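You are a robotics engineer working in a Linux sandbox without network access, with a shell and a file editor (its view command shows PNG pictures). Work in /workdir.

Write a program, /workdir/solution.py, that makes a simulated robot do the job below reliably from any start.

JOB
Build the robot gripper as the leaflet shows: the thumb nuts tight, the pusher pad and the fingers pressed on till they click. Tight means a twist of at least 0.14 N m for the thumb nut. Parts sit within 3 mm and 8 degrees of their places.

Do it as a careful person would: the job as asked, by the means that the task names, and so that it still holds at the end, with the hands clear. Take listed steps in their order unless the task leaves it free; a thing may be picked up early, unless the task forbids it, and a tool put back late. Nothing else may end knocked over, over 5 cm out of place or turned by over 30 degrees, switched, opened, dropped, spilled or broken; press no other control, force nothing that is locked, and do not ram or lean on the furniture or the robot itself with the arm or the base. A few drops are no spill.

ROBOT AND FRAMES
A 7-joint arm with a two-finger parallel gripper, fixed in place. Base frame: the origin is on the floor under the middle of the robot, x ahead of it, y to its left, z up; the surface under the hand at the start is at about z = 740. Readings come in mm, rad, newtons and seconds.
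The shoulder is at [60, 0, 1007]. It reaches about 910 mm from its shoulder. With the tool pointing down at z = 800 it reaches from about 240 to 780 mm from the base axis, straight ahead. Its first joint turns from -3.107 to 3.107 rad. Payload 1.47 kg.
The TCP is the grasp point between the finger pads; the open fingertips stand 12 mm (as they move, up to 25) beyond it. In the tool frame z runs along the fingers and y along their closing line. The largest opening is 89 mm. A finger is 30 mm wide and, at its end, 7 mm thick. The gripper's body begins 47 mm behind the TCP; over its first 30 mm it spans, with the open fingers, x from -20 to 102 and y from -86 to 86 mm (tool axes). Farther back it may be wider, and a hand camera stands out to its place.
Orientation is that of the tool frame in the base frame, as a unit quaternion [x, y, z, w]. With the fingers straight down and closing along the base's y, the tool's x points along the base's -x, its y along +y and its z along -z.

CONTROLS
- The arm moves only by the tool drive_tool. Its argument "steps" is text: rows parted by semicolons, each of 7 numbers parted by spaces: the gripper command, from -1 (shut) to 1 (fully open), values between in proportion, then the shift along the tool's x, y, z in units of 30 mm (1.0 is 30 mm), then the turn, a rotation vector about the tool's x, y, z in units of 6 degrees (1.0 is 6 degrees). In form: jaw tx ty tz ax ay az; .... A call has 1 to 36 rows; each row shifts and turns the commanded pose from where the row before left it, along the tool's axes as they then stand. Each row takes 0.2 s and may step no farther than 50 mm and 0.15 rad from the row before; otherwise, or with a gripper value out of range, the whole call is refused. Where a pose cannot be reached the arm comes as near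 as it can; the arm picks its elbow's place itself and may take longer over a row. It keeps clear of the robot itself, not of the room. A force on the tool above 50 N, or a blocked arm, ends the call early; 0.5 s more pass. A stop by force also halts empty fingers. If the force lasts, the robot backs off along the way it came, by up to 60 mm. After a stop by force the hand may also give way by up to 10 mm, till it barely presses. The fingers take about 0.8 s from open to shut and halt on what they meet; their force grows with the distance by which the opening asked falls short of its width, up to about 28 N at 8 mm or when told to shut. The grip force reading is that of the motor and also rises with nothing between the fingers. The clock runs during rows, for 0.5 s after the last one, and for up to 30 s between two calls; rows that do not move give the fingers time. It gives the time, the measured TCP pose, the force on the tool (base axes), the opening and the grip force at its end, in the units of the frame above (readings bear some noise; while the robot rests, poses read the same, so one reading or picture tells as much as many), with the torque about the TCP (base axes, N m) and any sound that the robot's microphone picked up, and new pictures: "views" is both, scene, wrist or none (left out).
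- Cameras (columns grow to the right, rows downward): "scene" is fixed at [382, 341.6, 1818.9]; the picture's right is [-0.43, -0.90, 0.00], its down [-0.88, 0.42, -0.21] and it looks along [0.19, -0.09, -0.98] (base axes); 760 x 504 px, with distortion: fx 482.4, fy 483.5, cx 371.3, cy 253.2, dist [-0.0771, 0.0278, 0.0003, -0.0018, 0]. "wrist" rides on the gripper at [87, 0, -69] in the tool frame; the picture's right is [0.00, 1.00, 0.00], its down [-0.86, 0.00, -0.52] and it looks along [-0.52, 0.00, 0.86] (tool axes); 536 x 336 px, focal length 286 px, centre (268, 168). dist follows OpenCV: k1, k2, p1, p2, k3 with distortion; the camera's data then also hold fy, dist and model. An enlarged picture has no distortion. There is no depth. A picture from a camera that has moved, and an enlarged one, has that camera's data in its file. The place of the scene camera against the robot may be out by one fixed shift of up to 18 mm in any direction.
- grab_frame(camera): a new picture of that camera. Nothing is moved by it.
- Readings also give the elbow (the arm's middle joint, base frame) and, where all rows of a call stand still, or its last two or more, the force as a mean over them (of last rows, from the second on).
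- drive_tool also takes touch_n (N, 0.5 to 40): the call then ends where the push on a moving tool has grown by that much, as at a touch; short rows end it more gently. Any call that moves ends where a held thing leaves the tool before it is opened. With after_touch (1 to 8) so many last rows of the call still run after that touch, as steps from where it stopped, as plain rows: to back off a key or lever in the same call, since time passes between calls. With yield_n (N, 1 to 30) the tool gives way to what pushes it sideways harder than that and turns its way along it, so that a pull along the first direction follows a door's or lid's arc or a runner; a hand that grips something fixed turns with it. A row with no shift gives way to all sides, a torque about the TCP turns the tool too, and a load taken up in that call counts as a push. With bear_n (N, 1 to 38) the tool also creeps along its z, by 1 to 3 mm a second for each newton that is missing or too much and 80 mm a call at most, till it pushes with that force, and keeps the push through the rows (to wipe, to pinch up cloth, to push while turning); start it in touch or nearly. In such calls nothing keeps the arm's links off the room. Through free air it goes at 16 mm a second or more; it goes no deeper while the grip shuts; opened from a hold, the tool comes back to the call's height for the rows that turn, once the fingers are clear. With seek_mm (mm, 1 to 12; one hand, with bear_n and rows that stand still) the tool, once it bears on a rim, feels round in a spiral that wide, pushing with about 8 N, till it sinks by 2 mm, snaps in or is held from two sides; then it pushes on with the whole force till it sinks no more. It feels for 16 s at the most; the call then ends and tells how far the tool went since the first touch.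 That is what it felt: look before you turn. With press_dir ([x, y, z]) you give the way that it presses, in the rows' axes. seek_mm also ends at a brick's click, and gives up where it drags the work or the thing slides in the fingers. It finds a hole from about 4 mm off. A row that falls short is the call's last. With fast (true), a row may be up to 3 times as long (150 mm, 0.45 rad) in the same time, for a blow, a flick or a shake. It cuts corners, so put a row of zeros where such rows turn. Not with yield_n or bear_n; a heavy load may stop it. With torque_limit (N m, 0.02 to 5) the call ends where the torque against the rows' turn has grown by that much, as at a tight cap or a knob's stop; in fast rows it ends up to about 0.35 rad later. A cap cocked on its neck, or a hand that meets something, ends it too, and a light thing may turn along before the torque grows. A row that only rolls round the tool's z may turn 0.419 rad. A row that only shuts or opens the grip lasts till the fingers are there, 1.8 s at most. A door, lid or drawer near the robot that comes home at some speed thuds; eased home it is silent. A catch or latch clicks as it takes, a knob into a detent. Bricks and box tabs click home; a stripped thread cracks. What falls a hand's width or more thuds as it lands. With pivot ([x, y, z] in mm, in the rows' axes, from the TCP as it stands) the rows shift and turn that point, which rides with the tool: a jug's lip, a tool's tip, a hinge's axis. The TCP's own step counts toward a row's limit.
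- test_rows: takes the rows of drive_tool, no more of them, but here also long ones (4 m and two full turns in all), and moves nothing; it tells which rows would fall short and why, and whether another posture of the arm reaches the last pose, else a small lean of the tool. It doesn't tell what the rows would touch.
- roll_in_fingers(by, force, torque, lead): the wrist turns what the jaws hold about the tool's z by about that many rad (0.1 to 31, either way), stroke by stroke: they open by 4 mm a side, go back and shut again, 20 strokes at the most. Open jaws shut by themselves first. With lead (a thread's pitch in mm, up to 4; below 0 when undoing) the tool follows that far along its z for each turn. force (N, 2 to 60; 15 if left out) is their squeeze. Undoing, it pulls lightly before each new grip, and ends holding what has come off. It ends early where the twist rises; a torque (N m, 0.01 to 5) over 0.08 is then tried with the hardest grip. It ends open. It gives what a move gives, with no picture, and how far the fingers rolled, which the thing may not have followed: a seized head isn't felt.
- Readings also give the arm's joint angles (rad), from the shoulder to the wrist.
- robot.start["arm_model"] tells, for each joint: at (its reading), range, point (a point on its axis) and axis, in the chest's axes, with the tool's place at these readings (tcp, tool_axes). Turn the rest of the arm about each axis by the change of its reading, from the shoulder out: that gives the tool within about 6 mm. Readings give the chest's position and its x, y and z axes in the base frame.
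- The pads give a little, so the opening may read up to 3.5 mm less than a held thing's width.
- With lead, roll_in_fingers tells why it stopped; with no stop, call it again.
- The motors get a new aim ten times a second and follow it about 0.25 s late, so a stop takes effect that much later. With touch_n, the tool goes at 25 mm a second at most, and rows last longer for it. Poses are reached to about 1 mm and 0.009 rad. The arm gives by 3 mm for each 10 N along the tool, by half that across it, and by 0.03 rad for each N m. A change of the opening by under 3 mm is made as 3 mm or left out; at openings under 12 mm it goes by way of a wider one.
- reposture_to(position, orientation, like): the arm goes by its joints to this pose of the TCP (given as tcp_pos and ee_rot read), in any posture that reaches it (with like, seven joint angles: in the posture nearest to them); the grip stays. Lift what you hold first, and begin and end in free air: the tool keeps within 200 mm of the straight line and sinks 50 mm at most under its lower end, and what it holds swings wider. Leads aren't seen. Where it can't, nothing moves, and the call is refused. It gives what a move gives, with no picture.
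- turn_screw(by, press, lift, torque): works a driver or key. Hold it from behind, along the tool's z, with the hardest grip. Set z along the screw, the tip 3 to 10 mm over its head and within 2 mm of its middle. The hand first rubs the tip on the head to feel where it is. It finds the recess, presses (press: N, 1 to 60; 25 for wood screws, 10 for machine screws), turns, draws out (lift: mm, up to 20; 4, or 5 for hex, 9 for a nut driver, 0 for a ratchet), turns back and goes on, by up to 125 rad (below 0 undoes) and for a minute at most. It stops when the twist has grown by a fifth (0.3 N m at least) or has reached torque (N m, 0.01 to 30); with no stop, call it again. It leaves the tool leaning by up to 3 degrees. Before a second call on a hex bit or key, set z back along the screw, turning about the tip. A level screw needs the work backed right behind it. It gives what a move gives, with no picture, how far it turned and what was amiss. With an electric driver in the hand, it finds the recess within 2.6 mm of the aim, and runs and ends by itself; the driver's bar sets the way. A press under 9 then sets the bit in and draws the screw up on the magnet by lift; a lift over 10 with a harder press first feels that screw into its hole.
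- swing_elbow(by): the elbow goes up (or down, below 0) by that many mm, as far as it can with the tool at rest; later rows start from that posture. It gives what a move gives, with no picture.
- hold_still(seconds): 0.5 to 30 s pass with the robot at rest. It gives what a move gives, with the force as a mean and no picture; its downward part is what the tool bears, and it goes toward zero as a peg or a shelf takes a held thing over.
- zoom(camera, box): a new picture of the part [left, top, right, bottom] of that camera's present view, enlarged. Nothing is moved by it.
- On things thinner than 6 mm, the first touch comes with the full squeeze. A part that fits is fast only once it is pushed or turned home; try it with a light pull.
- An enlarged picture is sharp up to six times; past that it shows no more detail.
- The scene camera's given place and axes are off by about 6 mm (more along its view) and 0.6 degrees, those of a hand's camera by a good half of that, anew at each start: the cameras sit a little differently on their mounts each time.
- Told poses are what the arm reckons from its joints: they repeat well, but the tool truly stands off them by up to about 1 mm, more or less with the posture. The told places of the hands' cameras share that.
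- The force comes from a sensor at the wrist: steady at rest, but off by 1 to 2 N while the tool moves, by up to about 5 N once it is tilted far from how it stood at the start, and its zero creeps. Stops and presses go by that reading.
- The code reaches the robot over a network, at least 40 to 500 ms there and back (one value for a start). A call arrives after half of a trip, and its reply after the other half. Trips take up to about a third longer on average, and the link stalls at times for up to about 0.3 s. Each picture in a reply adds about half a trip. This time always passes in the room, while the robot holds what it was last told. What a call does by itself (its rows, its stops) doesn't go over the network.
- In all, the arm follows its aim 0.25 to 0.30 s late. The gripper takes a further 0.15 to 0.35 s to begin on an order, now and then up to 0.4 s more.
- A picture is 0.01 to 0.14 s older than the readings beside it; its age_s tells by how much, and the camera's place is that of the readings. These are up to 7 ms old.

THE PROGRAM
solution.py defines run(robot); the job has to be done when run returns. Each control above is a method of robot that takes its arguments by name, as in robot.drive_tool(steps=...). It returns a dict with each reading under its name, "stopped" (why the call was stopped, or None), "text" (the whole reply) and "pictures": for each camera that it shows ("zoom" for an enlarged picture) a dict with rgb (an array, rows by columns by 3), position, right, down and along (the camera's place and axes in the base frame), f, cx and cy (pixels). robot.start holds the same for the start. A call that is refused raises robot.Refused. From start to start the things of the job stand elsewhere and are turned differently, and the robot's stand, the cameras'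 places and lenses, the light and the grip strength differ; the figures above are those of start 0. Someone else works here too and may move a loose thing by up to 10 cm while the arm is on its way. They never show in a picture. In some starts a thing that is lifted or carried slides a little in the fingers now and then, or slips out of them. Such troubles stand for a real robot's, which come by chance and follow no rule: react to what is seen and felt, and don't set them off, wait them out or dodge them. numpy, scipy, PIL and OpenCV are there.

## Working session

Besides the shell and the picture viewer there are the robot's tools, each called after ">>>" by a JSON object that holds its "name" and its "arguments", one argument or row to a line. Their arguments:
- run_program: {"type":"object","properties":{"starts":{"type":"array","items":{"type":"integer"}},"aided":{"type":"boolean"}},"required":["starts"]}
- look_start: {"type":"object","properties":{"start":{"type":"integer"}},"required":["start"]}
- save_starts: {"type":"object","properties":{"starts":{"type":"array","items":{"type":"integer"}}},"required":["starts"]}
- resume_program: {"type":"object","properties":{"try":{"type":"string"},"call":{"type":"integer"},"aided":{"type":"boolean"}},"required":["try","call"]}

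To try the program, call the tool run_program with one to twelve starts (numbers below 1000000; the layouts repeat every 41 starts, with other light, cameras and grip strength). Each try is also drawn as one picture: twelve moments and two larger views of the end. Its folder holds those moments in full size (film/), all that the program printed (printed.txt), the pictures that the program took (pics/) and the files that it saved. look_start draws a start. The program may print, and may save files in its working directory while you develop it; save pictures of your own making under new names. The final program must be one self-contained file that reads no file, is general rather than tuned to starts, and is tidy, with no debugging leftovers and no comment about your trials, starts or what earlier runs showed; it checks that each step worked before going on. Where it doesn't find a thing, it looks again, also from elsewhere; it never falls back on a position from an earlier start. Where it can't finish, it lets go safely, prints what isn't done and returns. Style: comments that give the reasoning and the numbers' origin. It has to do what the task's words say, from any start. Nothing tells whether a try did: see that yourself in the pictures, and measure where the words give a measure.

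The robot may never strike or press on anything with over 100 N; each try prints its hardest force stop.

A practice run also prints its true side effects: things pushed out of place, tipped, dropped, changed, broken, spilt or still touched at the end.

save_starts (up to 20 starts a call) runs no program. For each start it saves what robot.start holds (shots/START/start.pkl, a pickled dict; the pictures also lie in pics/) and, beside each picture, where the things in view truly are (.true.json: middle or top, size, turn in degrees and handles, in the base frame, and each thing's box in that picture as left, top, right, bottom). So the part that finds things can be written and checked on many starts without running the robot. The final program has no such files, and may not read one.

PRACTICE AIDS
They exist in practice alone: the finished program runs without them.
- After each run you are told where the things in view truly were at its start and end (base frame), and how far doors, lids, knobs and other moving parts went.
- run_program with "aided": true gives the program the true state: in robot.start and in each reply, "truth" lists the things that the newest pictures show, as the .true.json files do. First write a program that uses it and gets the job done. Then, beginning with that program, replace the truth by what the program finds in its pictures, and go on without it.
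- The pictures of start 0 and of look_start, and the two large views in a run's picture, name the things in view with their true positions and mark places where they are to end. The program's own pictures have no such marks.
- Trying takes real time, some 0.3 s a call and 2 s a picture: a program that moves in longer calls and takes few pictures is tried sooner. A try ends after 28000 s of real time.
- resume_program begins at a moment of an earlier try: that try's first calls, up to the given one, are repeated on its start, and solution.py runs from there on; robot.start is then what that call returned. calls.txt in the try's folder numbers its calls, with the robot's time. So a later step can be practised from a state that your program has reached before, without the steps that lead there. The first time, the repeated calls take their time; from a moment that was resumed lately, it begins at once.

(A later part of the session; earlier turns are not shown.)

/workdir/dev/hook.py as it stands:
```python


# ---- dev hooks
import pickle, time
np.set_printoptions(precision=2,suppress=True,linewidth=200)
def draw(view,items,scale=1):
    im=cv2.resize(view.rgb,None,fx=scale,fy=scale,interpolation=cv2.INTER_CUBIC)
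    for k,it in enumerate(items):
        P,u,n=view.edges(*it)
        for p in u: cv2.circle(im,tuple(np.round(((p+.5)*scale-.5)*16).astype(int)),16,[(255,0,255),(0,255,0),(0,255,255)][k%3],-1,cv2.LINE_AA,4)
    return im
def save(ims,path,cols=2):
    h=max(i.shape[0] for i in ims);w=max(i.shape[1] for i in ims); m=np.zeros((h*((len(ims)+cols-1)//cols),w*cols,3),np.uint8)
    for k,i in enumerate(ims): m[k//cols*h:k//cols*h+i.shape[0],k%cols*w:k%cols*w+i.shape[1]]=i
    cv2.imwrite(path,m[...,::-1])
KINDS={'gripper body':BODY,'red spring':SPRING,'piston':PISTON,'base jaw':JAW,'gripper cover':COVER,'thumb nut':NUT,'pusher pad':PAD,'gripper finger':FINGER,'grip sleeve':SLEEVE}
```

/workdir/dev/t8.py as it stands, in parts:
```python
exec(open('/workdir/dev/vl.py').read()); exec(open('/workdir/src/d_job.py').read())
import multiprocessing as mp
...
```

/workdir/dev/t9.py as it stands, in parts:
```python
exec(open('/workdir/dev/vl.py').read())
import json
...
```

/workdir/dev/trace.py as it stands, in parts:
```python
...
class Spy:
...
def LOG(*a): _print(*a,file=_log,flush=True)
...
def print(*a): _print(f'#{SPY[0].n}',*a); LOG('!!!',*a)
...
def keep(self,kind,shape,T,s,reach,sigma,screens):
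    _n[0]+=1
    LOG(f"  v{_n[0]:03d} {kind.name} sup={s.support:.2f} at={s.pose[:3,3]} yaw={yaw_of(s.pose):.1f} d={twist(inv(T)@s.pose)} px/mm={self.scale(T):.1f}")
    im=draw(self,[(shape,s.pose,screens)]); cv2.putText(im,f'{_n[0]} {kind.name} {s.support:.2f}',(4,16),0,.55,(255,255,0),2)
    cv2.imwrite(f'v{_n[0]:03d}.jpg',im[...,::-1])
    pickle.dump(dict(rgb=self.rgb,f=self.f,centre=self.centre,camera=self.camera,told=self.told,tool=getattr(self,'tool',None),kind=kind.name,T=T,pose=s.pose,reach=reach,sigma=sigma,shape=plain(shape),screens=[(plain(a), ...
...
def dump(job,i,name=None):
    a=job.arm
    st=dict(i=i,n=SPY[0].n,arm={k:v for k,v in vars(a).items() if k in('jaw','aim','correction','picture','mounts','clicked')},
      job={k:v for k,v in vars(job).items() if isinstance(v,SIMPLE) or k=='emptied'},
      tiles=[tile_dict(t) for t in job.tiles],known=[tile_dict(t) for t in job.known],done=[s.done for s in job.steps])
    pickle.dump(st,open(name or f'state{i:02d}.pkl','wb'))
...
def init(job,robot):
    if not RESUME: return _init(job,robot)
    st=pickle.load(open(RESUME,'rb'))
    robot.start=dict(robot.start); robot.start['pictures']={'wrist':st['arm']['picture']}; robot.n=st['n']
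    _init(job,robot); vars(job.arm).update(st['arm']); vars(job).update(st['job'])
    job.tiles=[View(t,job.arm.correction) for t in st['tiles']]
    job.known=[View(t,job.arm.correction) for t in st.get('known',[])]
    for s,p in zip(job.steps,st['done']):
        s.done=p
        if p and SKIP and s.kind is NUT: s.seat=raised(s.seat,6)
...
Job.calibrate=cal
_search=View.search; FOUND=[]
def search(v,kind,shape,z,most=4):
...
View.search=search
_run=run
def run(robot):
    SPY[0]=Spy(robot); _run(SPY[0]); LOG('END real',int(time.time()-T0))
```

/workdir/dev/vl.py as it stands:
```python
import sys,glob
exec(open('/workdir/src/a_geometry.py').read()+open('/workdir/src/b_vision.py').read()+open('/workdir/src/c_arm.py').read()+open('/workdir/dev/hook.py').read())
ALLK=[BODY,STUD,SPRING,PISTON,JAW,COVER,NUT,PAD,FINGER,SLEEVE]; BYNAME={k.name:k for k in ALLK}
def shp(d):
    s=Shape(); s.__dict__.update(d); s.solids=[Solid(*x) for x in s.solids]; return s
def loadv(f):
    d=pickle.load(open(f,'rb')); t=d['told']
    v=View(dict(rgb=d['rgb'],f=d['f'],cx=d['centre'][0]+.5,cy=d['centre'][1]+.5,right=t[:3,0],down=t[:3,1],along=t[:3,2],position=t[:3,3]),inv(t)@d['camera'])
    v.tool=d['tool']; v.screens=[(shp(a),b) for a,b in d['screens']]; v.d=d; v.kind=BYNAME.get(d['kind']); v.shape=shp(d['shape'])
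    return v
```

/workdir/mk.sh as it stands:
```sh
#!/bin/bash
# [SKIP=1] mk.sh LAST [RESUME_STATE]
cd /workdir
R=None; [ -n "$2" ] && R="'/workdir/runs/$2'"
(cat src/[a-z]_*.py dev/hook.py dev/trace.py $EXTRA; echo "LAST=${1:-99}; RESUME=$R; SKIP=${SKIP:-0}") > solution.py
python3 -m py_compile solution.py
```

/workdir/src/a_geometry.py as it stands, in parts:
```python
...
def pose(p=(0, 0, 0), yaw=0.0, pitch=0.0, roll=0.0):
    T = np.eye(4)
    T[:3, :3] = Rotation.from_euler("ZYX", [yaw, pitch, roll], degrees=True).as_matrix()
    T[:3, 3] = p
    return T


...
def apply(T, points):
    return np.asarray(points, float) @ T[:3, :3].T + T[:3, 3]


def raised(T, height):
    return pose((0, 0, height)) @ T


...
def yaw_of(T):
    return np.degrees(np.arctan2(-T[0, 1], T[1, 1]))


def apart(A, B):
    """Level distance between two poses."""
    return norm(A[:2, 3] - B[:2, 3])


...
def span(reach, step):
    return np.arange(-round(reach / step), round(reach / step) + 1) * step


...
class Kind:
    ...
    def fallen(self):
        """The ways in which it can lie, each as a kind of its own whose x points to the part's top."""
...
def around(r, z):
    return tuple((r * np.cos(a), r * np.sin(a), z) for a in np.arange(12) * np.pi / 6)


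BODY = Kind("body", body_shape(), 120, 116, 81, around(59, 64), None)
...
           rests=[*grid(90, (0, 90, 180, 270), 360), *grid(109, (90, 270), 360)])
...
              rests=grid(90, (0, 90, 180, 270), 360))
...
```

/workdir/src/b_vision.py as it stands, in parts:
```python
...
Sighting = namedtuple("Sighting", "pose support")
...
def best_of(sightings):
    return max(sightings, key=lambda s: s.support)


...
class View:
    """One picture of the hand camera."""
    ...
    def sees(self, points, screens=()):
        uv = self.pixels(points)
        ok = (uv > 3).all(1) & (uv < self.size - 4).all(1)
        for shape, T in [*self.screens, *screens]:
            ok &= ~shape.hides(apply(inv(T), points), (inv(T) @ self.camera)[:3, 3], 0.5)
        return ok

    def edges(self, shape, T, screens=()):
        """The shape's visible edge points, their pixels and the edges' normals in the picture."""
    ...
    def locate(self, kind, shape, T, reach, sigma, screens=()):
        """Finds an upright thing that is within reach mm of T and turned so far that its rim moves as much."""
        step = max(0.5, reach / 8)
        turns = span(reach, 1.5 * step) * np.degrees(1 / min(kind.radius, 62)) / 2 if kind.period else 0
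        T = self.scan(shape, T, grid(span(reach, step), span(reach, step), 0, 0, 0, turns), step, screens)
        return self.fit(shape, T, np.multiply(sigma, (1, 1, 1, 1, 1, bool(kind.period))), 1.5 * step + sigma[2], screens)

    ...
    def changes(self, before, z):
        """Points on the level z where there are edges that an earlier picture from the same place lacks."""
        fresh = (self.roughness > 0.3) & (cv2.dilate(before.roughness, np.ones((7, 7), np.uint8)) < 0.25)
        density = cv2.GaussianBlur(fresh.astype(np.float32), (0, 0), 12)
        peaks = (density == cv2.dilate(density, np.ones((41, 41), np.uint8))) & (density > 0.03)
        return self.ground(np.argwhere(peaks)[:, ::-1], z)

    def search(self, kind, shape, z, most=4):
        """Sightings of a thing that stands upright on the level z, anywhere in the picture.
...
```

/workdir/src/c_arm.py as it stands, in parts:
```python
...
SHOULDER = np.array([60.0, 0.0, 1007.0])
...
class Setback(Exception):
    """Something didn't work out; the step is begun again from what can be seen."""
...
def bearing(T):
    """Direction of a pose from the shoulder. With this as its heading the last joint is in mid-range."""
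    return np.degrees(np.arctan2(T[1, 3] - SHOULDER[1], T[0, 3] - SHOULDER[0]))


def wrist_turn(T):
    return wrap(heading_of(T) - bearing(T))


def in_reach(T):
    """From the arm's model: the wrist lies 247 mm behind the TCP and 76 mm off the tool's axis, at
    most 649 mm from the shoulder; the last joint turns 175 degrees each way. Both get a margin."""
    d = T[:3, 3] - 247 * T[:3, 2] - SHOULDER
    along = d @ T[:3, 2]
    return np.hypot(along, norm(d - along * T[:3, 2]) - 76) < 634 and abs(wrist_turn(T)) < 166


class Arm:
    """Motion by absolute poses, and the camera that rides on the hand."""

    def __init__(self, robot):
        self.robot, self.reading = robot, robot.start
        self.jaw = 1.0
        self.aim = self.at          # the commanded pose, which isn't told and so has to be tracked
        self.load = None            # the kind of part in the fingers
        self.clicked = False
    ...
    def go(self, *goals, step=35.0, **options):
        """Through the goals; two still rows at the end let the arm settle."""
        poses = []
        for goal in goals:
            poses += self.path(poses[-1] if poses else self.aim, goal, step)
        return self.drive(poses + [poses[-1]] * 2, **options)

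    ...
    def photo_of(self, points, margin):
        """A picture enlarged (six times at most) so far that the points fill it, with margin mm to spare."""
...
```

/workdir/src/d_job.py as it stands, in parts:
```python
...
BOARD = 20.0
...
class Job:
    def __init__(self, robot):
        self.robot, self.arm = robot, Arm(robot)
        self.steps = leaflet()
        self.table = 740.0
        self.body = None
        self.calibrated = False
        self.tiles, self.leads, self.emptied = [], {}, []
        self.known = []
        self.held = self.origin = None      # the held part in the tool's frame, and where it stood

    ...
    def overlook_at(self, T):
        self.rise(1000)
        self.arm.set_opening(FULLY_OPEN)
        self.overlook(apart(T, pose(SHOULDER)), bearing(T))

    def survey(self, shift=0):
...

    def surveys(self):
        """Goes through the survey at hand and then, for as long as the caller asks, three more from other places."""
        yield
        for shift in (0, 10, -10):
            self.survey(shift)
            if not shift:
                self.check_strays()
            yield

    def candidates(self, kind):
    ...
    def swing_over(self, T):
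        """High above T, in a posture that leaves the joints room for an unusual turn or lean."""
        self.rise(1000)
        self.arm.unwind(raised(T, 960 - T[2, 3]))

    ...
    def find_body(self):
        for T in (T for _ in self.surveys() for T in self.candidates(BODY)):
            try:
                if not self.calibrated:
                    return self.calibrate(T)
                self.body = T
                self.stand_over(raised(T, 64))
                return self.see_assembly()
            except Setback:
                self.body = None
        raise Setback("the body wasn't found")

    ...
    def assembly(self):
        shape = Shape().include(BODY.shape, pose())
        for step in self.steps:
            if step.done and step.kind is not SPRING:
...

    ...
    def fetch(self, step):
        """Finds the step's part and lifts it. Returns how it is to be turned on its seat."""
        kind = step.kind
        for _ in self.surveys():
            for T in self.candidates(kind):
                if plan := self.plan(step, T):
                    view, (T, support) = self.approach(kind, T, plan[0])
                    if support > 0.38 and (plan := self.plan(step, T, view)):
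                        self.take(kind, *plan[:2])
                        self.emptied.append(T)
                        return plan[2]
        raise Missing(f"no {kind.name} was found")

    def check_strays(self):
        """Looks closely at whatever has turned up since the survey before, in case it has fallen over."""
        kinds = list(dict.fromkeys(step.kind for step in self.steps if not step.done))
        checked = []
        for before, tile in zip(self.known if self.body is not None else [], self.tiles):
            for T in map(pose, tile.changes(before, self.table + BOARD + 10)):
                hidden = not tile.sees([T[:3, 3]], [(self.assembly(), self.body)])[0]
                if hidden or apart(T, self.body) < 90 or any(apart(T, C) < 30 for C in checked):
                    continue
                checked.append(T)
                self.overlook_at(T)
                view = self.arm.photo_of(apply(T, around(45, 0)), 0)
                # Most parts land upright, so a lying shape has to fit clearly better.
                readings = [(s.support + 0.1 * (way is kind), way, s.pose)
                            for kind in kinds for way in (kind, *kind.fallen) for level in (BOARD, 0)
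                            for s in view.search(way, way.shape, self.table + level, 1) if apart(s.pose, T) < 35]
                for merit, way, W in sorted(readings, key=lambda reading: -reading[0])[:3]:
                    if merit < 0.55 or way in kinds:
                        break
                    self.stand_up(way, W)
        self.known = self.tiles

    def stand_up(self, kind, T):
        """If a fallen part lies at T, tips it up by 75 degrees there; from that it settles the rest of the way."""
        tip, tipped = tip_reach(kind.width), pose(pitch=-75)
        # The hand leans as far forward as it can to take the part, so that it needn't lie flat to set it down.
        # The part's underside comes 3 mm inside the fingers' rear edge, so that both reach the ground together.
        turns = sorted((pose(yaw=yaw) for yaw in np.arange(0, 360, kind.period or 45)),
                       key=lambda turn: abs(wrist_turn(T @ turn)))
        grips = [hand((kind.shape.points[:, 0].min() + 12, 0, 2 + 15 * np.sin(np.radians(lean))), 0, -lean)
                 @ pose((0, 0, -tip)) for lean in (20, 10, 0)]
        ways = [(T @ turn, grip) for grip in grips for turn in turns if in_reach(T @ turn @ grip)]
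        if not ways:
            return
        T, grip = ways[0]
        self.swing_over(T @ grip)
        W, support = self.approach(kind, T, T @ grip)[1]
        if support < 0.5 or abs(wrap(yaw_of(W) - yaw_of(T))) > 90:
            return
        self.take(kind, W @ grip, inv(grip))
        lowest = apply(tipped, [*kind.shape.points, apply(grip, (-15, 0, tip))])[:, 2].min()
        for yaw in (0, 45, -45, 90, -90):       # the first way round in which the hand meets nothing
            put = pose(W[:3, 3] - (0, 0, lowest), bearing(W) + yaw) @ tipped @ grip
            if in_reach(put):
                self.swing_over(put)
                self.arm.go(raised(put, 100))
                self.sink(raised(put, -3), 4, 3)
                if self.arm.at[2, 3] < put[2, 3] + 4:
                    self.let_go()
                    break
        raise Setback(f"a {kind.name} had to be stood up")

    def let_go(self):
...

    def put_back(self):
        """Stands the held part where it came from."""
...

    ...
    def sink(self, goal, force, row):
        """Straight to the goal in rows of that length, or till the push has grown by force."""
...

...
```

View /tmp/m.png

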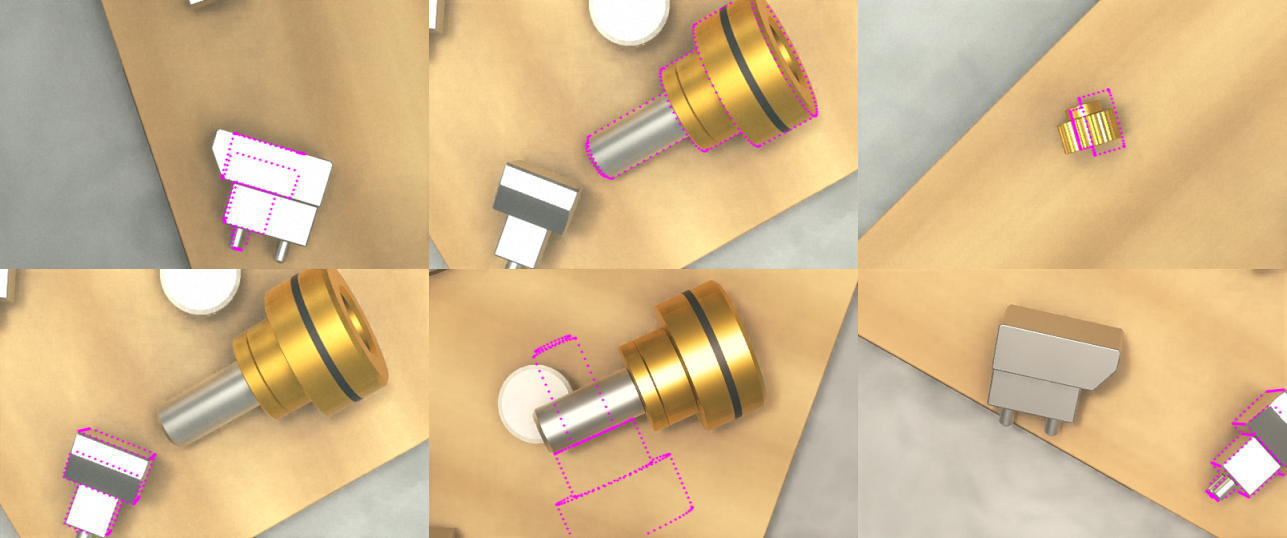

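```bash
cd /workdir && python3 - <<'E'
p='src/b_vision.py'; s=open(p).read()
s+='''
    def readings(self, kind, near, levels):
        """(way, pose, support) for the ways in which a part may lie about near. A small shape fits on any
        corner of a larger one, so they are ranked by the length of edge that they explain beyond chance."""
        found = []
        for way, z in itertools.product(kind.fallen, levels):
            for T, _ in self.search(way, way.shape, z, 2):
                if apart(T, near) < 35:
                    found.append((way, *best_of(self.locate(way, way.shape, T @ pose(yaw=yaw), 6, (3, 3, 1, 2, 2, 5))
                                                for yaw in np.arange(0, way.period or 90, 90))))
        return sorted(found, key=lambda r: (0.25 - r[2]) * len(self.edges(r[0].shape, r[1])[0]))
'''
open(p,'w').write(s)
E
cat > dev/t10.py <<'E'
exec(open('/workdir/dev/vl.py').read())
ims=[]
for f,kind,near in [('024_start15/v001',JAW,(374,406)),('024_start15/v008',PISTON,(415,308)),('024_start15/v009',NUT,(551,-153)),('024_start15/v008',JAW,(350,320)),('023_start11/v001',PISTON,(513,243)),('023_start11/v002',JAW,(412,287))]:
    v=loadv('runs/'+f+'.pkl'); z=v.d['pose'][2,3]; z-=20*(z>750); t=time.time()
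    R=v.readings(kind,pose((*near,0)),(z+20,z))
    print(f,kind.name,'%.0fs'%(time.time()-t),[(round(r[2],2),kind.fallen.index(r[0]),round(r[1][2,3]-z),round(yaw_of(r[1]))) for r in R[:4]])
    ims.append(draw(v,[(R[0][0].shape,R[0][1])]) if R else v.rgb)
save([cv2.resize(i,None,fx=.7,fy=.7,interpolation=cv2.INTER_AREA) for i in ims],'/tmp/m.png',3)
E
python3 dev/t10.py
```

```text
024_start15/v001 jaw 10s [(0.72, 1, 19, -143), (0.59, 3, 19, -142), (0.65, 0, -1, -143), (0.64, 2, 0, -143)]
024_start15/v008 piston 5s [(0.63, 1, 19, 162), (0.37, 1, 0, 161), (0.29, 0, -1, 71), (0.28, 0, 19, -110)]
024_start15/v009 thumb nut 1s [(0.79, 0, 20, 180), (0.7, 0, 0, -180), (0.46, 1, 0, 0), (0.45, 1, 20, 0)]
024_start15/v008 jaw 9s [(0.69, 0, 0, -160), (0.58, 2, 1, -159), (0.59, 0, 20, -159), (0.51, 1, 20, -159)]
023_start11/v001 piston 5s [(0.32, 0, 0, -129), (0.26, 0, 20, 51), (0.22, 1, 20, 29), (0.21, 1, 0, 32)]
023_start11/v002 jaw 9s [(0.59, 1, 0, 25), (0.61, 5, 19, -155), (0.49, 0, 19, 24), (0.47, 3, 20, 26)]
```

View /tmp/m.png

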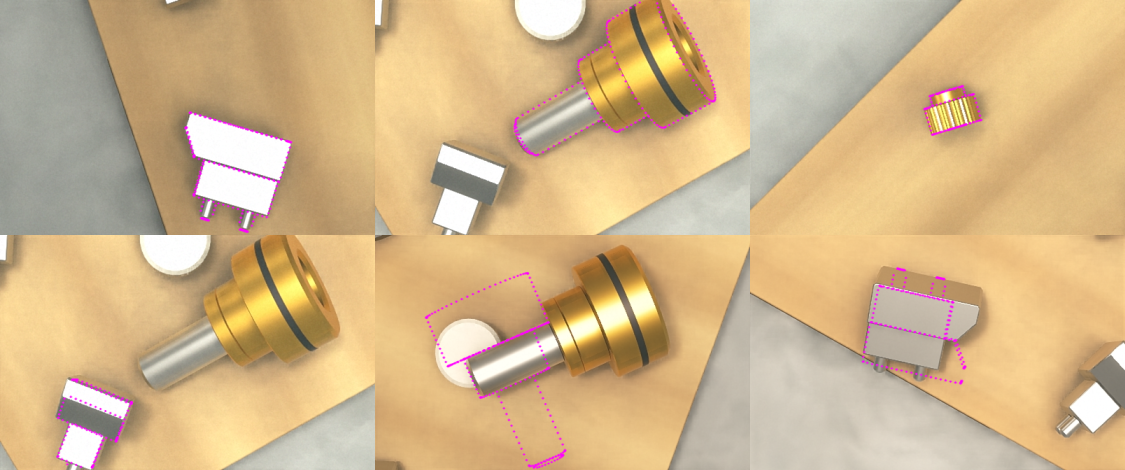

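```bash
cd /workdir && python3 - <<'E'
p='src/d_job.py'; s=open(p).read()
a=s.index("    def check_strays(self"); b=s.index("    def stand_up(self")
s=s[:a]+'''    def check_strays(self, kind):
        """Looks closely wherever something has turned up since the first survey: the part may have fallen over."""
        checked, levels = [], (self.table + BOARD, self.table)
        for before, tile in zip(self.first, self.tiles):
            for T in map(pose, tile.changes(before, self.table + BOARD + 10)):
                hidden = not tile.sees([T[:3, 3]], [(self.assembly(), self.body)])[0]
                if hidden or apart(T, self.body) < 90 or any(apart(T, C) < 30 for C in checked):
                    continue
                checked.append(T)
                self.overlook_at(T)
                view = self.arm.photo_of(apply(T, around(kind.height / 2 + 30, 0)), 0)
                upright = [s.support for other in {step.kind for step in self.steps if not step.done} for z in levels
                           for s in view.search(other, other.shape, z, 1) if apart(s.pose, T) < other.radius + 12]
                for way, W, support in view.readings(kind, T, levels)[:3]:
                    if support > max([0.5, *upright]):
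                        self.stand_up(way, pose((*W[:2, 3], min(levels, key=lambda z: abs(z - W[2, 3]))), yaw_of(W)))

'''+s[b:]
s=s.replace("self.known = []","self.first = []").replace("def surveys(self):","def surveys(self, kind):").replace("self.surveys() for T in self.candidates(BODY)","self.surveys(BODY) for T in self.candidates(BODY)").replace("for _ in self.surveys():","for _ in self.surveys(kind):")
s=s.replace('''            if not shift:
                self.check_strays()
''','''            self.first = self.first or self.tiles
            if kind.fallen and not shift:
                self.check_strays(kind)
''')
a=s.index("        for yaw in (0, 45, -45, 90, -90):"); b=s.index("        raise Setback(f\"a {kind.name} had")
s=s[:a]+'''        puts = [pose(W[:3, 3] - (0, 0, lowest), bearing(W) + yaw) @ tipped @ grip for yaw in span(120, 40)]
        for put in sorted(filter(in_reach, puts), key=lambda put: abs(stretch(put) - 480))[:3]:
            self.swing_over(put)
            self.arm.go(raised(put, 100))
            self.sink(raised(put, -3), 4, 3)
            if self.arm.at[2, 3] < put[2, 3] + 4:       # else the hand has met something this way round
                self.let_go()
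                break
'''+s[b:]
open(p,'w').write(s)
p='src/c_arm.py'; s=open(p).read()
a=s.index("def in_reach(T)"); b=s.index("class Arm:")
s=s[:a]+'''def stretch(T):
    """From shoulder to wrist. By the arm's model the wrist lies 247 mm behind the TCP, 76 mm off the tool's axis."""
    d = T[:3, 3] - 247 * T[:3, 2] - SHOULDER
    along = d @ T[:3, 2]
    return np.hypot(along, norm(d - along * T[:3, 2]) - 76)


def in_reach(T):
    """The arm stretches to 649 mm and its last joint turns 175 degrees each way; both get a margin."""
    return stretch(T) < 634 and abs(wrist_turn(T)) < 166


'''+s[b:]
open(p,'w').write(s)
p='dev/trace.py'; s=open(p).read()
s=s.replace("for t in job.known]","for t in job.first]").replace("job.known=[View","job.first=[View")
a=s.index("_search=View.search"); b=s.index("_run=run\n")
s=s[:a]+'''_readings=View.readings
def readings(v,kind,near,levels):
    View.locate=_locate
    try: R=_readings(v,kind,near,levels)
    finally: View.locate=locate
    U=max([0]+[s.support for z in levels for s in v.search(kind,kind.shape,z,1) if apart(s.pose,near)<kind.radius+12])
    LOG('stray',kind.name,near[:2,3].round(),f'U={U:.2f}',' | '.join(f"{kind.fallen.index(w)}@{T[2,3]-740:.0f} {s:.2f}" for w,T,s in R[:3]))
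    if R: keep(v,R[0][0],R[0][0].shape,R[0][1],Sighting(*R[0][1:]),0,None,[])
    return R
View.readings=readings
'''+s[b:]
open(p,'w').write(s)
E
cat > dev/x4.py <<'E'

def run(robot):
    SPY[0]=Spy(robot); job=Job(SPY[0]); arm=job.arm
    su=Job.stand_up
    def stand_up(job,k,T):
        LOG('STAND',k.name,T[:3,3],round(yaw_of(T))); su(job,k,T)
    Job.stand_up=stand_up
    ch=View.changes
    for kind,at in CASES:
        View.changes=lambda v,b,z: [p for p in ch(v,b,z) if norm(p[:2]-at)<35]
        try: job.check_strays(kind)
        except Setback as e:
            print(e)
            if arm.load: job.put_back()
    job.survey()
    for k,t in enumerate(job.tiles): cv2.imwrite(f'tile{k:02d}.jpg',t.rgb[...,::-1])
C15=[(JAW,(374,406)),(JAW,(350,320)),(PISTON,(415,308)),(NUT,(551,-153)),(NUT,(472,-101)),(SLEEVE,(419,-136)),(SLEEVE,(452,-182)),(FINGER,(378,-237)),(FINGER,(430,-303)),(SPRING,(502,273))]
C13=[(JAW,(442,353)),(JAW,(421,263)),(PAD,(466,320)),(NUT,(520,-147)),(NUT,(513,-236)),(SLEEVE,(418,-199)),(FINGER,(347,-187)),(FINGER,(376,-251)),(FINGER,(356,-343))]
E
echo "CASES=C15" > dev/xc.py; EXTRA="dev/x4.py dev/xc.py" ./mk.sh 99 022_start15/laid.pkl; grep -c . runs/022_start13/calls.txt
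```

```text
166
```

>>> {"name": "resume_program", "arguments": {
  "try": "022_start15",
  "call": 164
}}

```text
start 15: the program crashed; ended at 851 s after 118 calls; force stops 1, the hardest at 50 N; side effects: gripper finger is still touched; picture: runs/025_start15/film.png
truly, at the start (base frame, mm): gripper body middle [450.0, 64.0, 780.0], turned -169.0 degrees; red spring middle [531.0, 258.0, 777.0], turned -108.0 degrees; piston middle [455.0, 282.0, 796.0], turned -108.0 degrees; base jaw middle [410.0, 486.0, 779.0], turned -108.0 degrees; grip sleeve middle [428.0, -140.0, 770.0], turned -62.0 degrees; base jaw middle [384.0, 405.0, 779.0], turned -108.0 degrees; grip sleeve middle [467.0, -216.0, 770.0], turned -62.0 degrees; base jaw middle [358.0, 323.0, 779.0], turned -108.0 degrees; grip sleeve middle [507.0, -291.0, 770.0], turned -62.0 degrees; gripper cover middle [526.0, 406.0, 770.0], turned -108.0 degrees; gripper finger middle [357.0, -177.0, 778.0], turned -62.0 degrees; thumb nut middle [499.0, -103.0, 767.0], turned -62.0 degrees; gripper finger middle [396.0, -253.0, 778.0], turned -62.0 degrees; thumb nut middle [538.0, -179.0, 767.0], turned -62.0 degrees; gripper finger middle [436.0, -328.0, 778.0], turned -62.0 degrees; thumb nut middle [578.0, -254.0, 767.0], turned -62.0 degrees
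truly, at the end (base frame, mm): gripper body middle [450.0, 64.0, 780.0], turned -169.0 degrees; red spring middle [502.0, 273.0, 777.0], turned -47.0 degrees; piston middle [415.0, 310.0, 777.0], turned -99.0 degrees; base jaw middle [410.0, 486.0, 779.0], turned -108.0 degrees; grip sleeve middle [412.0, -150.0, 770.0], turned -14.0 degrees; base jaw middle [362.0, 414.0, 779.0], turned 61.0 degrees; grip sleeve middle [455.0, -196.0, 770.0], turned -105.0 degrees; base jaw middle [350.0, 320.0, 780.0], turned 22.0 degrees; grip sleeve middle [507.0, -291.0, 770.0], turned -62.0 degrees; gripper cover middle [526.0, 406.0, 770.0], turned -108.0 degrees; gripper finger middle [353.0, -144.0, 770.0], turned -79.0 degrees; thumb nut middle [479.0, -93.0, 767.0], turned 23.0 degrees; gripper finger middle [365.0, -238.0, 778.0], turned 111.0 degrees; thumb nut middle [554.0, -141.0, 767.0], turned 150.0 degrees; gripper finger middle [422.0, -294.0, 956.0], turned -44.0 degrees; thumb nut middle [578.0, -254.0, 767.0], turned -62.0 degrees
~~~~~^^^^^^^^^^^^^
  File "solution.py", line 1287, in g
    o=f(**k)
           ~~~~~~~~~~~~^^
Refused: it found no way there; nothing moved

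The above exception was the direct cause of the following exception:

Traceback (most recent call last):
  File "solution.py", line 1402, in run
    try: job.check_strays(kind)
         ~~~~~~~~~~~~~~~~^^^^^^
  File "solution.py", line 1052, in check_strays
    self.stand_up(way, pose((*W[:2, 3], min(levels, key=lambda z: abs(z - W[2, 3]))), yaw_of(W)))
    ~~~~~~~~~~~~~^^^^^^^^^^^^^^^^^^^^^^^^^^^^^^^^^^^^^^^^^^^^^^^^^^^^^^^^^^^^^^^^^^^^^^^^^^^^^^^^
  File "solution.py", line 1397, in stand_up
    LOG('STAND',k.name,T[:3,3],round(yaw_of(T))); su(job,k,T)
                                                  ~~^^^^^^^^^
  File "solution.py", line 1075, in stand_up
    self.swing_over(put)
    ~~~~~~~~~~~~~~~^^^^^
  File "solution.py", line 869, in swing_over
    self.arm.unwind(raised(T, 960 - T[2, 3]))
    ~~~~~~~~~~~~~~~^^^^^^^^^^^^^^^^^^^^^^^^^^
  File "solution.py", line 724, in unwind
    self.call(self.robot.reposture_to, position=T[:3, 3].tolist(), like=like,
    ~~~~~~~~~^^^^^^^^^^^^^^^^^^^^^^^^^^^^^^^^^^^^^^^^^^^^^^^^^^^^^^^^^^^^^^^^
  File "solution.py", line 666, in call
    raise Setback(f"the robot refused a move ({refusal})") from refusal
<run_path>.Setback: the robot refused a move (it found no way there; nothing moved)

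During handling of the above exception, another exception occurred:

Traceback (most recent call last):
  File "solution.py", line 1405, in run
    if arm.load: job.put_back()
                 ~~~~~~~~~~~~^^
  File "solution.py", line 1093, in put_back
    self.travel(raised(goal, 15), self.top() + 25 + goal[2, 3] - self.origin[2, 3])
    ~~~~~~~~~~~^^^^^^^^^^^^^^^^^^^^^^^^^^^^^^^^^^^^^^^^^^^^^^^^^^^^^^^^^^^^^^^^^^^^
  File "solution.py", line 999, in travel
    raise Setback("the arm fell short of its goal")
<run_path>.Setback: the arm fell short of its goal
```

```bash
cd /workdir && ls && wc -l src/*.py dev/*.py && cat mk.sh && ls runs | tail -12
```

```text
__pycache__
dev
mk.sh
mont.py
pics
runs
shots
solution.py
src
src_v015
src_v019
start0
   343 src/a_geometry.py
   239 src/b_vision.py
   161 src/c_arm.py
   518 src/d_job.py
    22 dev/dims1.py
    54 dev/dims2.py
   137 dev/dl.py
    20 dev/e1.py
    29 dev/e2.py
     8 dev/e3.py
    25 dev/e4.py
    15 dev/e5.py
     8 dev/e6.py
    16 dev/hook.py
    19 dev/kin0.py
    47 dev/lib0.py
    52 dev/lib1.py
    15 dev/stat.py
    14 dev/sup.py
    26 dev/t1.py
     8 dev/t10.py
    26 dev/t2.py
     9 dev/t3.py
    13 dev/t4.py
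    14 dev/t5.py
    11 dev/t6.py
    13 dev/t7.py
    26 dev/t8.py
    14 dev/t9.py
   114 dev/trace.py
    85 dev/vis1.py
    10 dev/vl.py
    14 dev/x1.py
    31 dev/x2.py
    26 dev/x3.py
    18 dev/x4.py
     1 dev/xc.py
  2201 total
#!/bin/bash
# [SKIP=1] mk.sh LAST [RESUME_STATE]
cd /workdir
R=None; [ -n "$2" ] && R="'/workdir/runs/$2'"
(cat src/[a-z]_*.py dev/hook.py dev/trace.py $EXTRA; echo "LAST=${1:-99}; RESUME=$R; SKIP=${SKIP:-0}") > solution.py
python3 -m py_compile solution.py
020_start2
020_start4
020_start7
021_start11
021_start13
021_start15
022_start11
022_start13
022_start15
023_start11
024_start15
025_start15
```

```bash
cd /workdir && cat src/a_geometry.py
```

```text
import itertools
import re
from collections import namedtuple
from contextlib import suppress
from dataclasses import dataclass
from functools import cached_property

import cv2
import numpy as np
from numpy.linalg import inv, norm
from scipy.spatial.transform import Rotation


# ------------------------------------------------------------------ geometry
# Poses are 4 x 4 matrices; lengths are in mm, angles in degrees.

def pose(p=(0, 0, 0), yaw=0.0, pitch=0.0, roll=0.0):
    T = np.eye(4)
    T[:3, :3] = Rotation.from_euler("ZYX", [yaw, pitch, roll], degrees=True).as_matrix()
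    T[:3, 3] = p
    return T


def nudge(v):
    """Pose from a shift v[:3] and a rotation vector v[3:]."""
    T = np.eye(4)
    T[:3, :3] = Rotation.from_rotvec(np.array(v[3:6], float), degrees=True).as_matrix()
    T[:3, 3] = v[:3]
    return T


def twist(T):
    """The inverse of nudge."""
    return np.r_[T[:3, 3], Rotation.from_matrix(T[:3, :3]).as_rotvec(degrees=True)]


def apply(T, points):
    return np.asarray(points, float) @ T[:3, :3].T + T[:3, 3]


def raised(T, height):
    return pose((0, 0, height)) @ T


def wrap(angle, period=360.0):
    return (angle + period / 2) % period - period / 2


def yaw_of(T):
    return np.degrees(np.arctan2(-T[0, 1], T[1, 1]))


def apart(A, B):
    """Level distance between two poses."""
    return norm(A[:2, 3] - B[:2, 3])


def grid(*axes):
    return np.array(list(itertools.product(*map(np.atleast_1d, axes))), float)


def span(reach, step):
    return np.arange(-round(reach / step), round(reach / step) + 1) * step


# -------------------------------------------------------------------- shapes

Solid = namedtuple("Solid", "into low high bore outlined")     # a box, or with a bore (0 too) a cylinder


class Shape:
    """A thing as the camera sees it: points along its edges, and the solids that can hide them."""

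    def __init__(self):
        self.points, self.tangents, self.solids = np.zeros((0, 3)), np.zeros((0, 3)), []

    def edge(self, points, tangents):
        self.points = np.vstack([self.points, points])
        self.tangents = np.vstack([self.tangents, tangents])

    def ring(self, r, z, x=0.0, arc=(0, 360)):
        n = int((16 + 2 * r) * (arc[1] - arc[0]) / 360)
        a = np.radians(arc[0] + (np.arange(n) + 0.5) / n * (arc[1] - arc[0]))
        self.edge(np.c_[x + r * np.cos(a), r * np.sin(a), np.full(n, z)], np.c_[-np.sin(a), np.cos(a), 0 * a])

    def line(self, a, b):
        a, d = np.array(a, float), np.subtract(b, a)
        n = max(3, int(norm(d) / 2))
        self.edge(a + np.outer(np.arange(1, n + 1) / (n + 1), d), np.tile(d / norm(d), (n, 1)))

    def oblong(self, x0, x1, half, z):
        corners = [(x0, -half, z), (x1, -half, z), (x1, half, z), (x0, half, z)]
        for i in range(4):
            self.line(corners[i - 1], corners[i])

    def cylinder(self, r, z0, z1, x=0.0, bore=0.0, outline=True):
        self.solids.append(Solid(pose((-x, 0, 0)), np.array([-r, -r, z0]), np.array([r, r, z1]), bore, outline))

    def block(self, x0, x1, y0, y1, z0, z1):
        self.solids.append(Solid(pose(), np.array([x0, y0, z0]), np.array([x1, y1, z1]), None, False))

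    def include(self, other, T):
        """Adds another shape that lies at T."""
        self.edge(apply(T, other.points), other.tangents @ T[:3, :3].T)
        self.solids += [solid._replace(into=solid.into @ inv(T)) for solid in other.solids]
        return self

    def outline(self, eye):
        """The edge points that eye can see and their tangents, with the cylinders' flanks as seen from there."""
        points, tangents = [self.points], [self.tangents]
        for into, low, high, *_ in (solid for solid in self.solids if solid.outlined):
            r, (x, y, _) = high[0], apply(into, eye)
            zs = np.linspace(low[2], high[2], int(np.clip((high[2] - low[2]) / 2, 3, 12)) + 2)[1:-1]
            for a in np.arctan2(y, x) + np.array([-1, 1]) * np.arccos(r / max(r, np.hypot(x, y))):
                points.append(apply(inv(into), grid(r * np.cos(a), r * np.sin(a), zs)))
                tangents.append(np.tile(into[2, :3], (len(zs), 1)))
        points, tangents = np.vstack(points), np.vstack(tangents)
        visible = ~self.hides(points, eye, -0.25)
        return points[visible], tangents[visible]

    def hides(self, points, eye, grow):
        """Which points have one of the solids, grown by that much, between them and the eye."""
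        hidden = np.zeros(len(points), bool)
        for into, low, high, bore, _ in self.solids:
            start = apply(into, points)
            ray = apply(into, eye) - start
            ray[np.abs(ray) < 1e-9] = 1e-9
            t0, t1 = (low - grow - start) / ray, (high + grow - start) / ray
            enter, leave = np.minimum(t0, t1).max(1), np.maximum(t0, t1).min(1)
            if bore is not None:
                a, b = (ray[:, :2] ** 2).sum(1), (start[:, :2] * ray[:, :2]).sum(1)
                root = np.sqrt(np.maximum(b * b - a * ((start[:, :2] ** 2).sum(1) - (high[0] + grow) ** 2), 0))
                enter, leave = np.maximum(enter, (-b - root) / a), np.minimum(leave, (-b + root) / a)
                widest = np.maximum(*(norm(start[:, :2] + t[:, None] * ray[:, :2], axis=1)
                                      for t in (np.maximum(enter, 0), leave)))
                leave[widest < bore - grow] = -1     # the ray stays within the bore
            hidden |= (leave > enter) & (leave > 0) & (enter < 1)
        return hidden


# The sizes below were measured on the parts with the hand camera, from several sides, to about
# 0.2 mm. Each part's origin is the middle of its underside; its x points away from the gripper's axis.

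def stud_shape():
    s = Shape()
    s.ring(2, 17)
    s.cylinder(2.95, 1, 16)
    return s


def body_shape():
    s, third = Shape(), Shape()
    s.ring(62, 64)
    s.cylinder(62, 0, 64, bore=23.2, outline=False)
    for y in (-12.3, 12.3):                          # a jaw's slot
        third.line((21, y, 64), (56.3, y, 64))
    third.line((56.3, -12.3, 64), (56.3, 12.3, 64))
    third.ring(23.2, 64, arc=(36, 84))
    third.include(stud_shape(), pose((-45, 0, 64)))
    for yaw in (0, 120, 240):
        s.include(third, pose(yaw=yaw))
    return s


def spring_shape():
    s = Shape()
    s.ring(10.3, 32.3)
    s.ring(7.85, 32.3)
    s.ring(10.3, 1.5)
    s.cylinder(10.3, 1.5, 32.3)
    return s


def piston_shape():
    s = Shape()
    for r, z0, z1 in ((21.75, 1, 21.3), (15, 21.3, 37.6), (8, 37.6, 70.5)):
        s.ring(r, z0)
        s.ring(r, z1)
        s.cylinder(r, z0, z1)
    s.ring(6.5, 72)
    return s


def jaw_shape():
    s = Shape()
    s.oblong(-20, 19.7, 11.9, 0)
    s.oblong(-14, 19.7, 11.9, 15.6)
    s.line((-20, -11.9, 6), (-20, 11.9, 6))
    s.oblong(-9.8, 19.7, 6.95, 15.6)
    s.oblong(-9.8, 19.7, 6.95, 30)
    for side in (-1, 1):
        s.line((-20, side * 11.9, 6), (-14, side * 11.9, 15.6))      # the wedge
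        s.line((19.7, side * 11.9, 0), (19.7, side * 11.9, 15.6))
        for x in (-9.8, 19.7):
            s.line((x, side * 6.95, 15.6), (x, side * 6.95, 30))
    s.block(-20, 19.7, -11.9, 11.9, 0, 6)
    s.block(-14, 19.7, -11.9, 11.9, 0, 15.6)
    s.block(-9.8, 19.7, -6.95, 6.95, 15, 30)
    for x in (-3, 13):                               # the pins that take a finger
        s.ring(1.5, 38, x)
        s.cylinder(2.5, 30, 37, x)
    return s


def cover_shape():
    s, third = Shape(), Shape()
    for r, z0, z1 in ((62, 0, 8), (17.85, 8, 20)):
        s.ring(r, z0)
        s.ring(r, z1)
        s.cylinder(r, z0, z1, bore=8.6)
    s.ring(8.6, 20)
    third.oblong(25, 57, 7.7, 8)
    third.ring(3.45, 8, x=-45)
    for yaw in (0, 120, 240):
        s.include(third, pose(yaw=yaw))
    return s


def fitted_cover_shape():
    """The cover on the body. It is black on black there, but for its outer rim."""
    s = Shape()
    s.ring(62, 8)
    s.cylinder(62, 0, 8, outline=False)
    s.cylinder(17.85, 8, 20, outline=False)
    return s


def nut_shape():
    s = Shape()
    s.ring(9.7, 14)
    s.ring(3.5, 14)
    s.ring(9.7, 4)
    s.cylinder(9.7, 4, 14)
    s.ring(6.5, 0)
    s.ring(3.5, 0)
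    s.cylinder(6.5, 0, 4.5)
    return s


def pad_shape():
    s = Shape()
    s.ring(13, 0)
    s.ring(8.4, 0)
    s.ring(13, 14.5)
    s.ring(11.5, 16)
    s.cylinder(13, 0, 14.5)
    s.cylinder(11.5, 14, 16, outline=False)
    return s


def finger_shape():
    s = Shape()
    s.oblong(-14.9, 14.9, 7.9, 0)
    s.oblong(-14.9, 14.9, 7.9, 16.1)
    for x, y in grid((-14.9, 14.9), (-7.9, 7.9)):
        s.line((x, y, 0), (x, y, 16.1))
    s.block(-14.9, 14.9, -7.9, 7.9, 0, 16.1)
    s.cylinder(5, 16.1, 35.5, x=-7)                  # the post that takes a sleeve
    s.ring(5, 35.5, x=-7)
    s.ring(3.5, 37, x=-7)
    return s


def sleeve_shape():
    s = Shape()
    s.ring(9, 0.3)
    s.ring(9, 19.8)
    s.ring(5.25, 18.9)
    s.cylinder(9, 0.3, 19.8, bore=6.5)
    return s


def tip_reach(opening):
    """How far the fingertips stand beyond the TCP (felt out on the bench: the fingers swing on links)."""
    return np.interp(opening, (20, 30, 40, 50, 70, 89), (24.9, 24.6, 23.8, 22.4, 18.5, 12.0))


def hand_shape(opening):
    """The robot's own fingers in the tool frame, as far as they get in the camera's way."""
    s, tip, y = Shape(), tip_reach(opening), opening / 2
    for y0, y1, z in ((y, y + 7, tip), (y, y + 13, tip - 18), (y, y + 30, tip - 32)):
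        s.block(-15, 15, y0, y1, -47, z)
        s.block(-15, 15, -y1, -y0, -47, z)
    return s


@dataclass(eq=False)
class Kind:
    name: str
    shape: Shape
    period: float       # the turn after which it looks the same; 0 for a round thing
    radius: float
    height: float
    spots: tuple        # points on its top at which its colour is read
    hue: tuple          # range of hue there (degrees), or None for grey, white and black
    width: float = 0    # between the pads
    tips: float = 0     # height on the part of the fingertips that hold it ...
    floor: float = 0    # ... and what no corner of them may go below
    middle: float = 0   # x of the grip
    rests: tuple = ()   # how it can lie when it has fallen over: (tilt, turn about its own z, period)

    def look_alikes(self, T):
        """A jaw's or finger's top is nearly alike both ways round, and the body's three ways round
        differ only by what is fitted: only the whole shape tells which."""
        if self is BODY:
            return [T @ pose(yaw=yaw) for yaw in (0, 120, 240)]
        return [T, T @ pose((2 * self.middle, 0, 0), 180)] if self.period == 360 else [T]

    @cached_property
    def fallen(self):
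        """The ways in which it can lie, each as a kind of its own whose x points to the part's top."""
        kinds = []
        for tilt, spin, period in self.rests:
            rest = pose(pitch=tilt) @ pose((0, 0, -self.height / 2), spin)
            low, high = (bound(apply(rest, self.shape.points), 0) for bound in (np.min, np.max))
            length, width, top = high - low
            spots = apply(raised(rest, -low[2]), grid((-2, 2), (-2, 2), (6, 9, 12)))
            kinds.append(Kind(f"fallen {self.name}", Shape().include(self.shape, raised(rest, -low[2])),
                              period, np.hypot(length, width) / 2, top,
                              spots if tilt < 180 else self.spots, self.hue, width))
        return kinds

    def box(self, T):
        r = min(self.radius, 62)
        return apply(T, [*around(r, 0), *around(r, self.height)])


def around(r, z):
    return tuple((r * np.cos(a), r * np.sin(a), z) for a in np.arange(12) * np.pi / 6)


BODY = Kind("body", body_shape(), 120, 116, 81, around(59, 64), None)
STUD = Kind("stud", stud_shape(), 0, 3, 17, (), None)
SPRING = Kind("spring", spring_shape(), 0, 10.5, 34, around(9.1, 33), (-25, 12), 20.6, 24, 20, rests=[(90, 0, 180)])
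PISTON = Kind("piston", piston_shape(), 0, 22, 72, around(18.5, 21.3), (28, 70), 16, 47, 42, rests=grid((90, 106), 0, 360))
JAW = Kind("jaw", jaw_shape(), 360, 23, 38, grid((-7, 5, 17), (-4.5, 4.5), 30), None, 14, 18, 17.5, 5,
           rests=[*grid(90, (0, 90, 180, 270), 360), *grid(109, (90, 270), 360)])
COVER = Kind("cover", cover_shape(), 120, 62, 20, around(21, 8), None, 35.7, 9.5, 9.2)
NUT = Kind("thumb nut", nut_shape(), 0, 10, 14, around(6.5, 14), (30, 70), 19.8, 4, 2, rests=[(90, 0, 360), (180, 0, 0)])
PAD = Kind("pusher pad", pad_shape(), 0, 13, 16, around(7, 16), None, 26, 4, 2, rests=[(90, 0, 360), (180, 0, 0)])
FINGER = Kind("finger", finger_shape(), 360, 17, 37, grid((3, 7, 11), (-4, 4), 16), (190, 250), 15.8, 3.5, 2,
              rests=grid(90, (0, 90, 180, 270), 360))
SLEEVE = Kind("sleeve", sleeve_shape(), 0, 9, 20, around(7.7, 20), (8, 32), 18, 11, 9, rests=[(90, 0, 180)])
```

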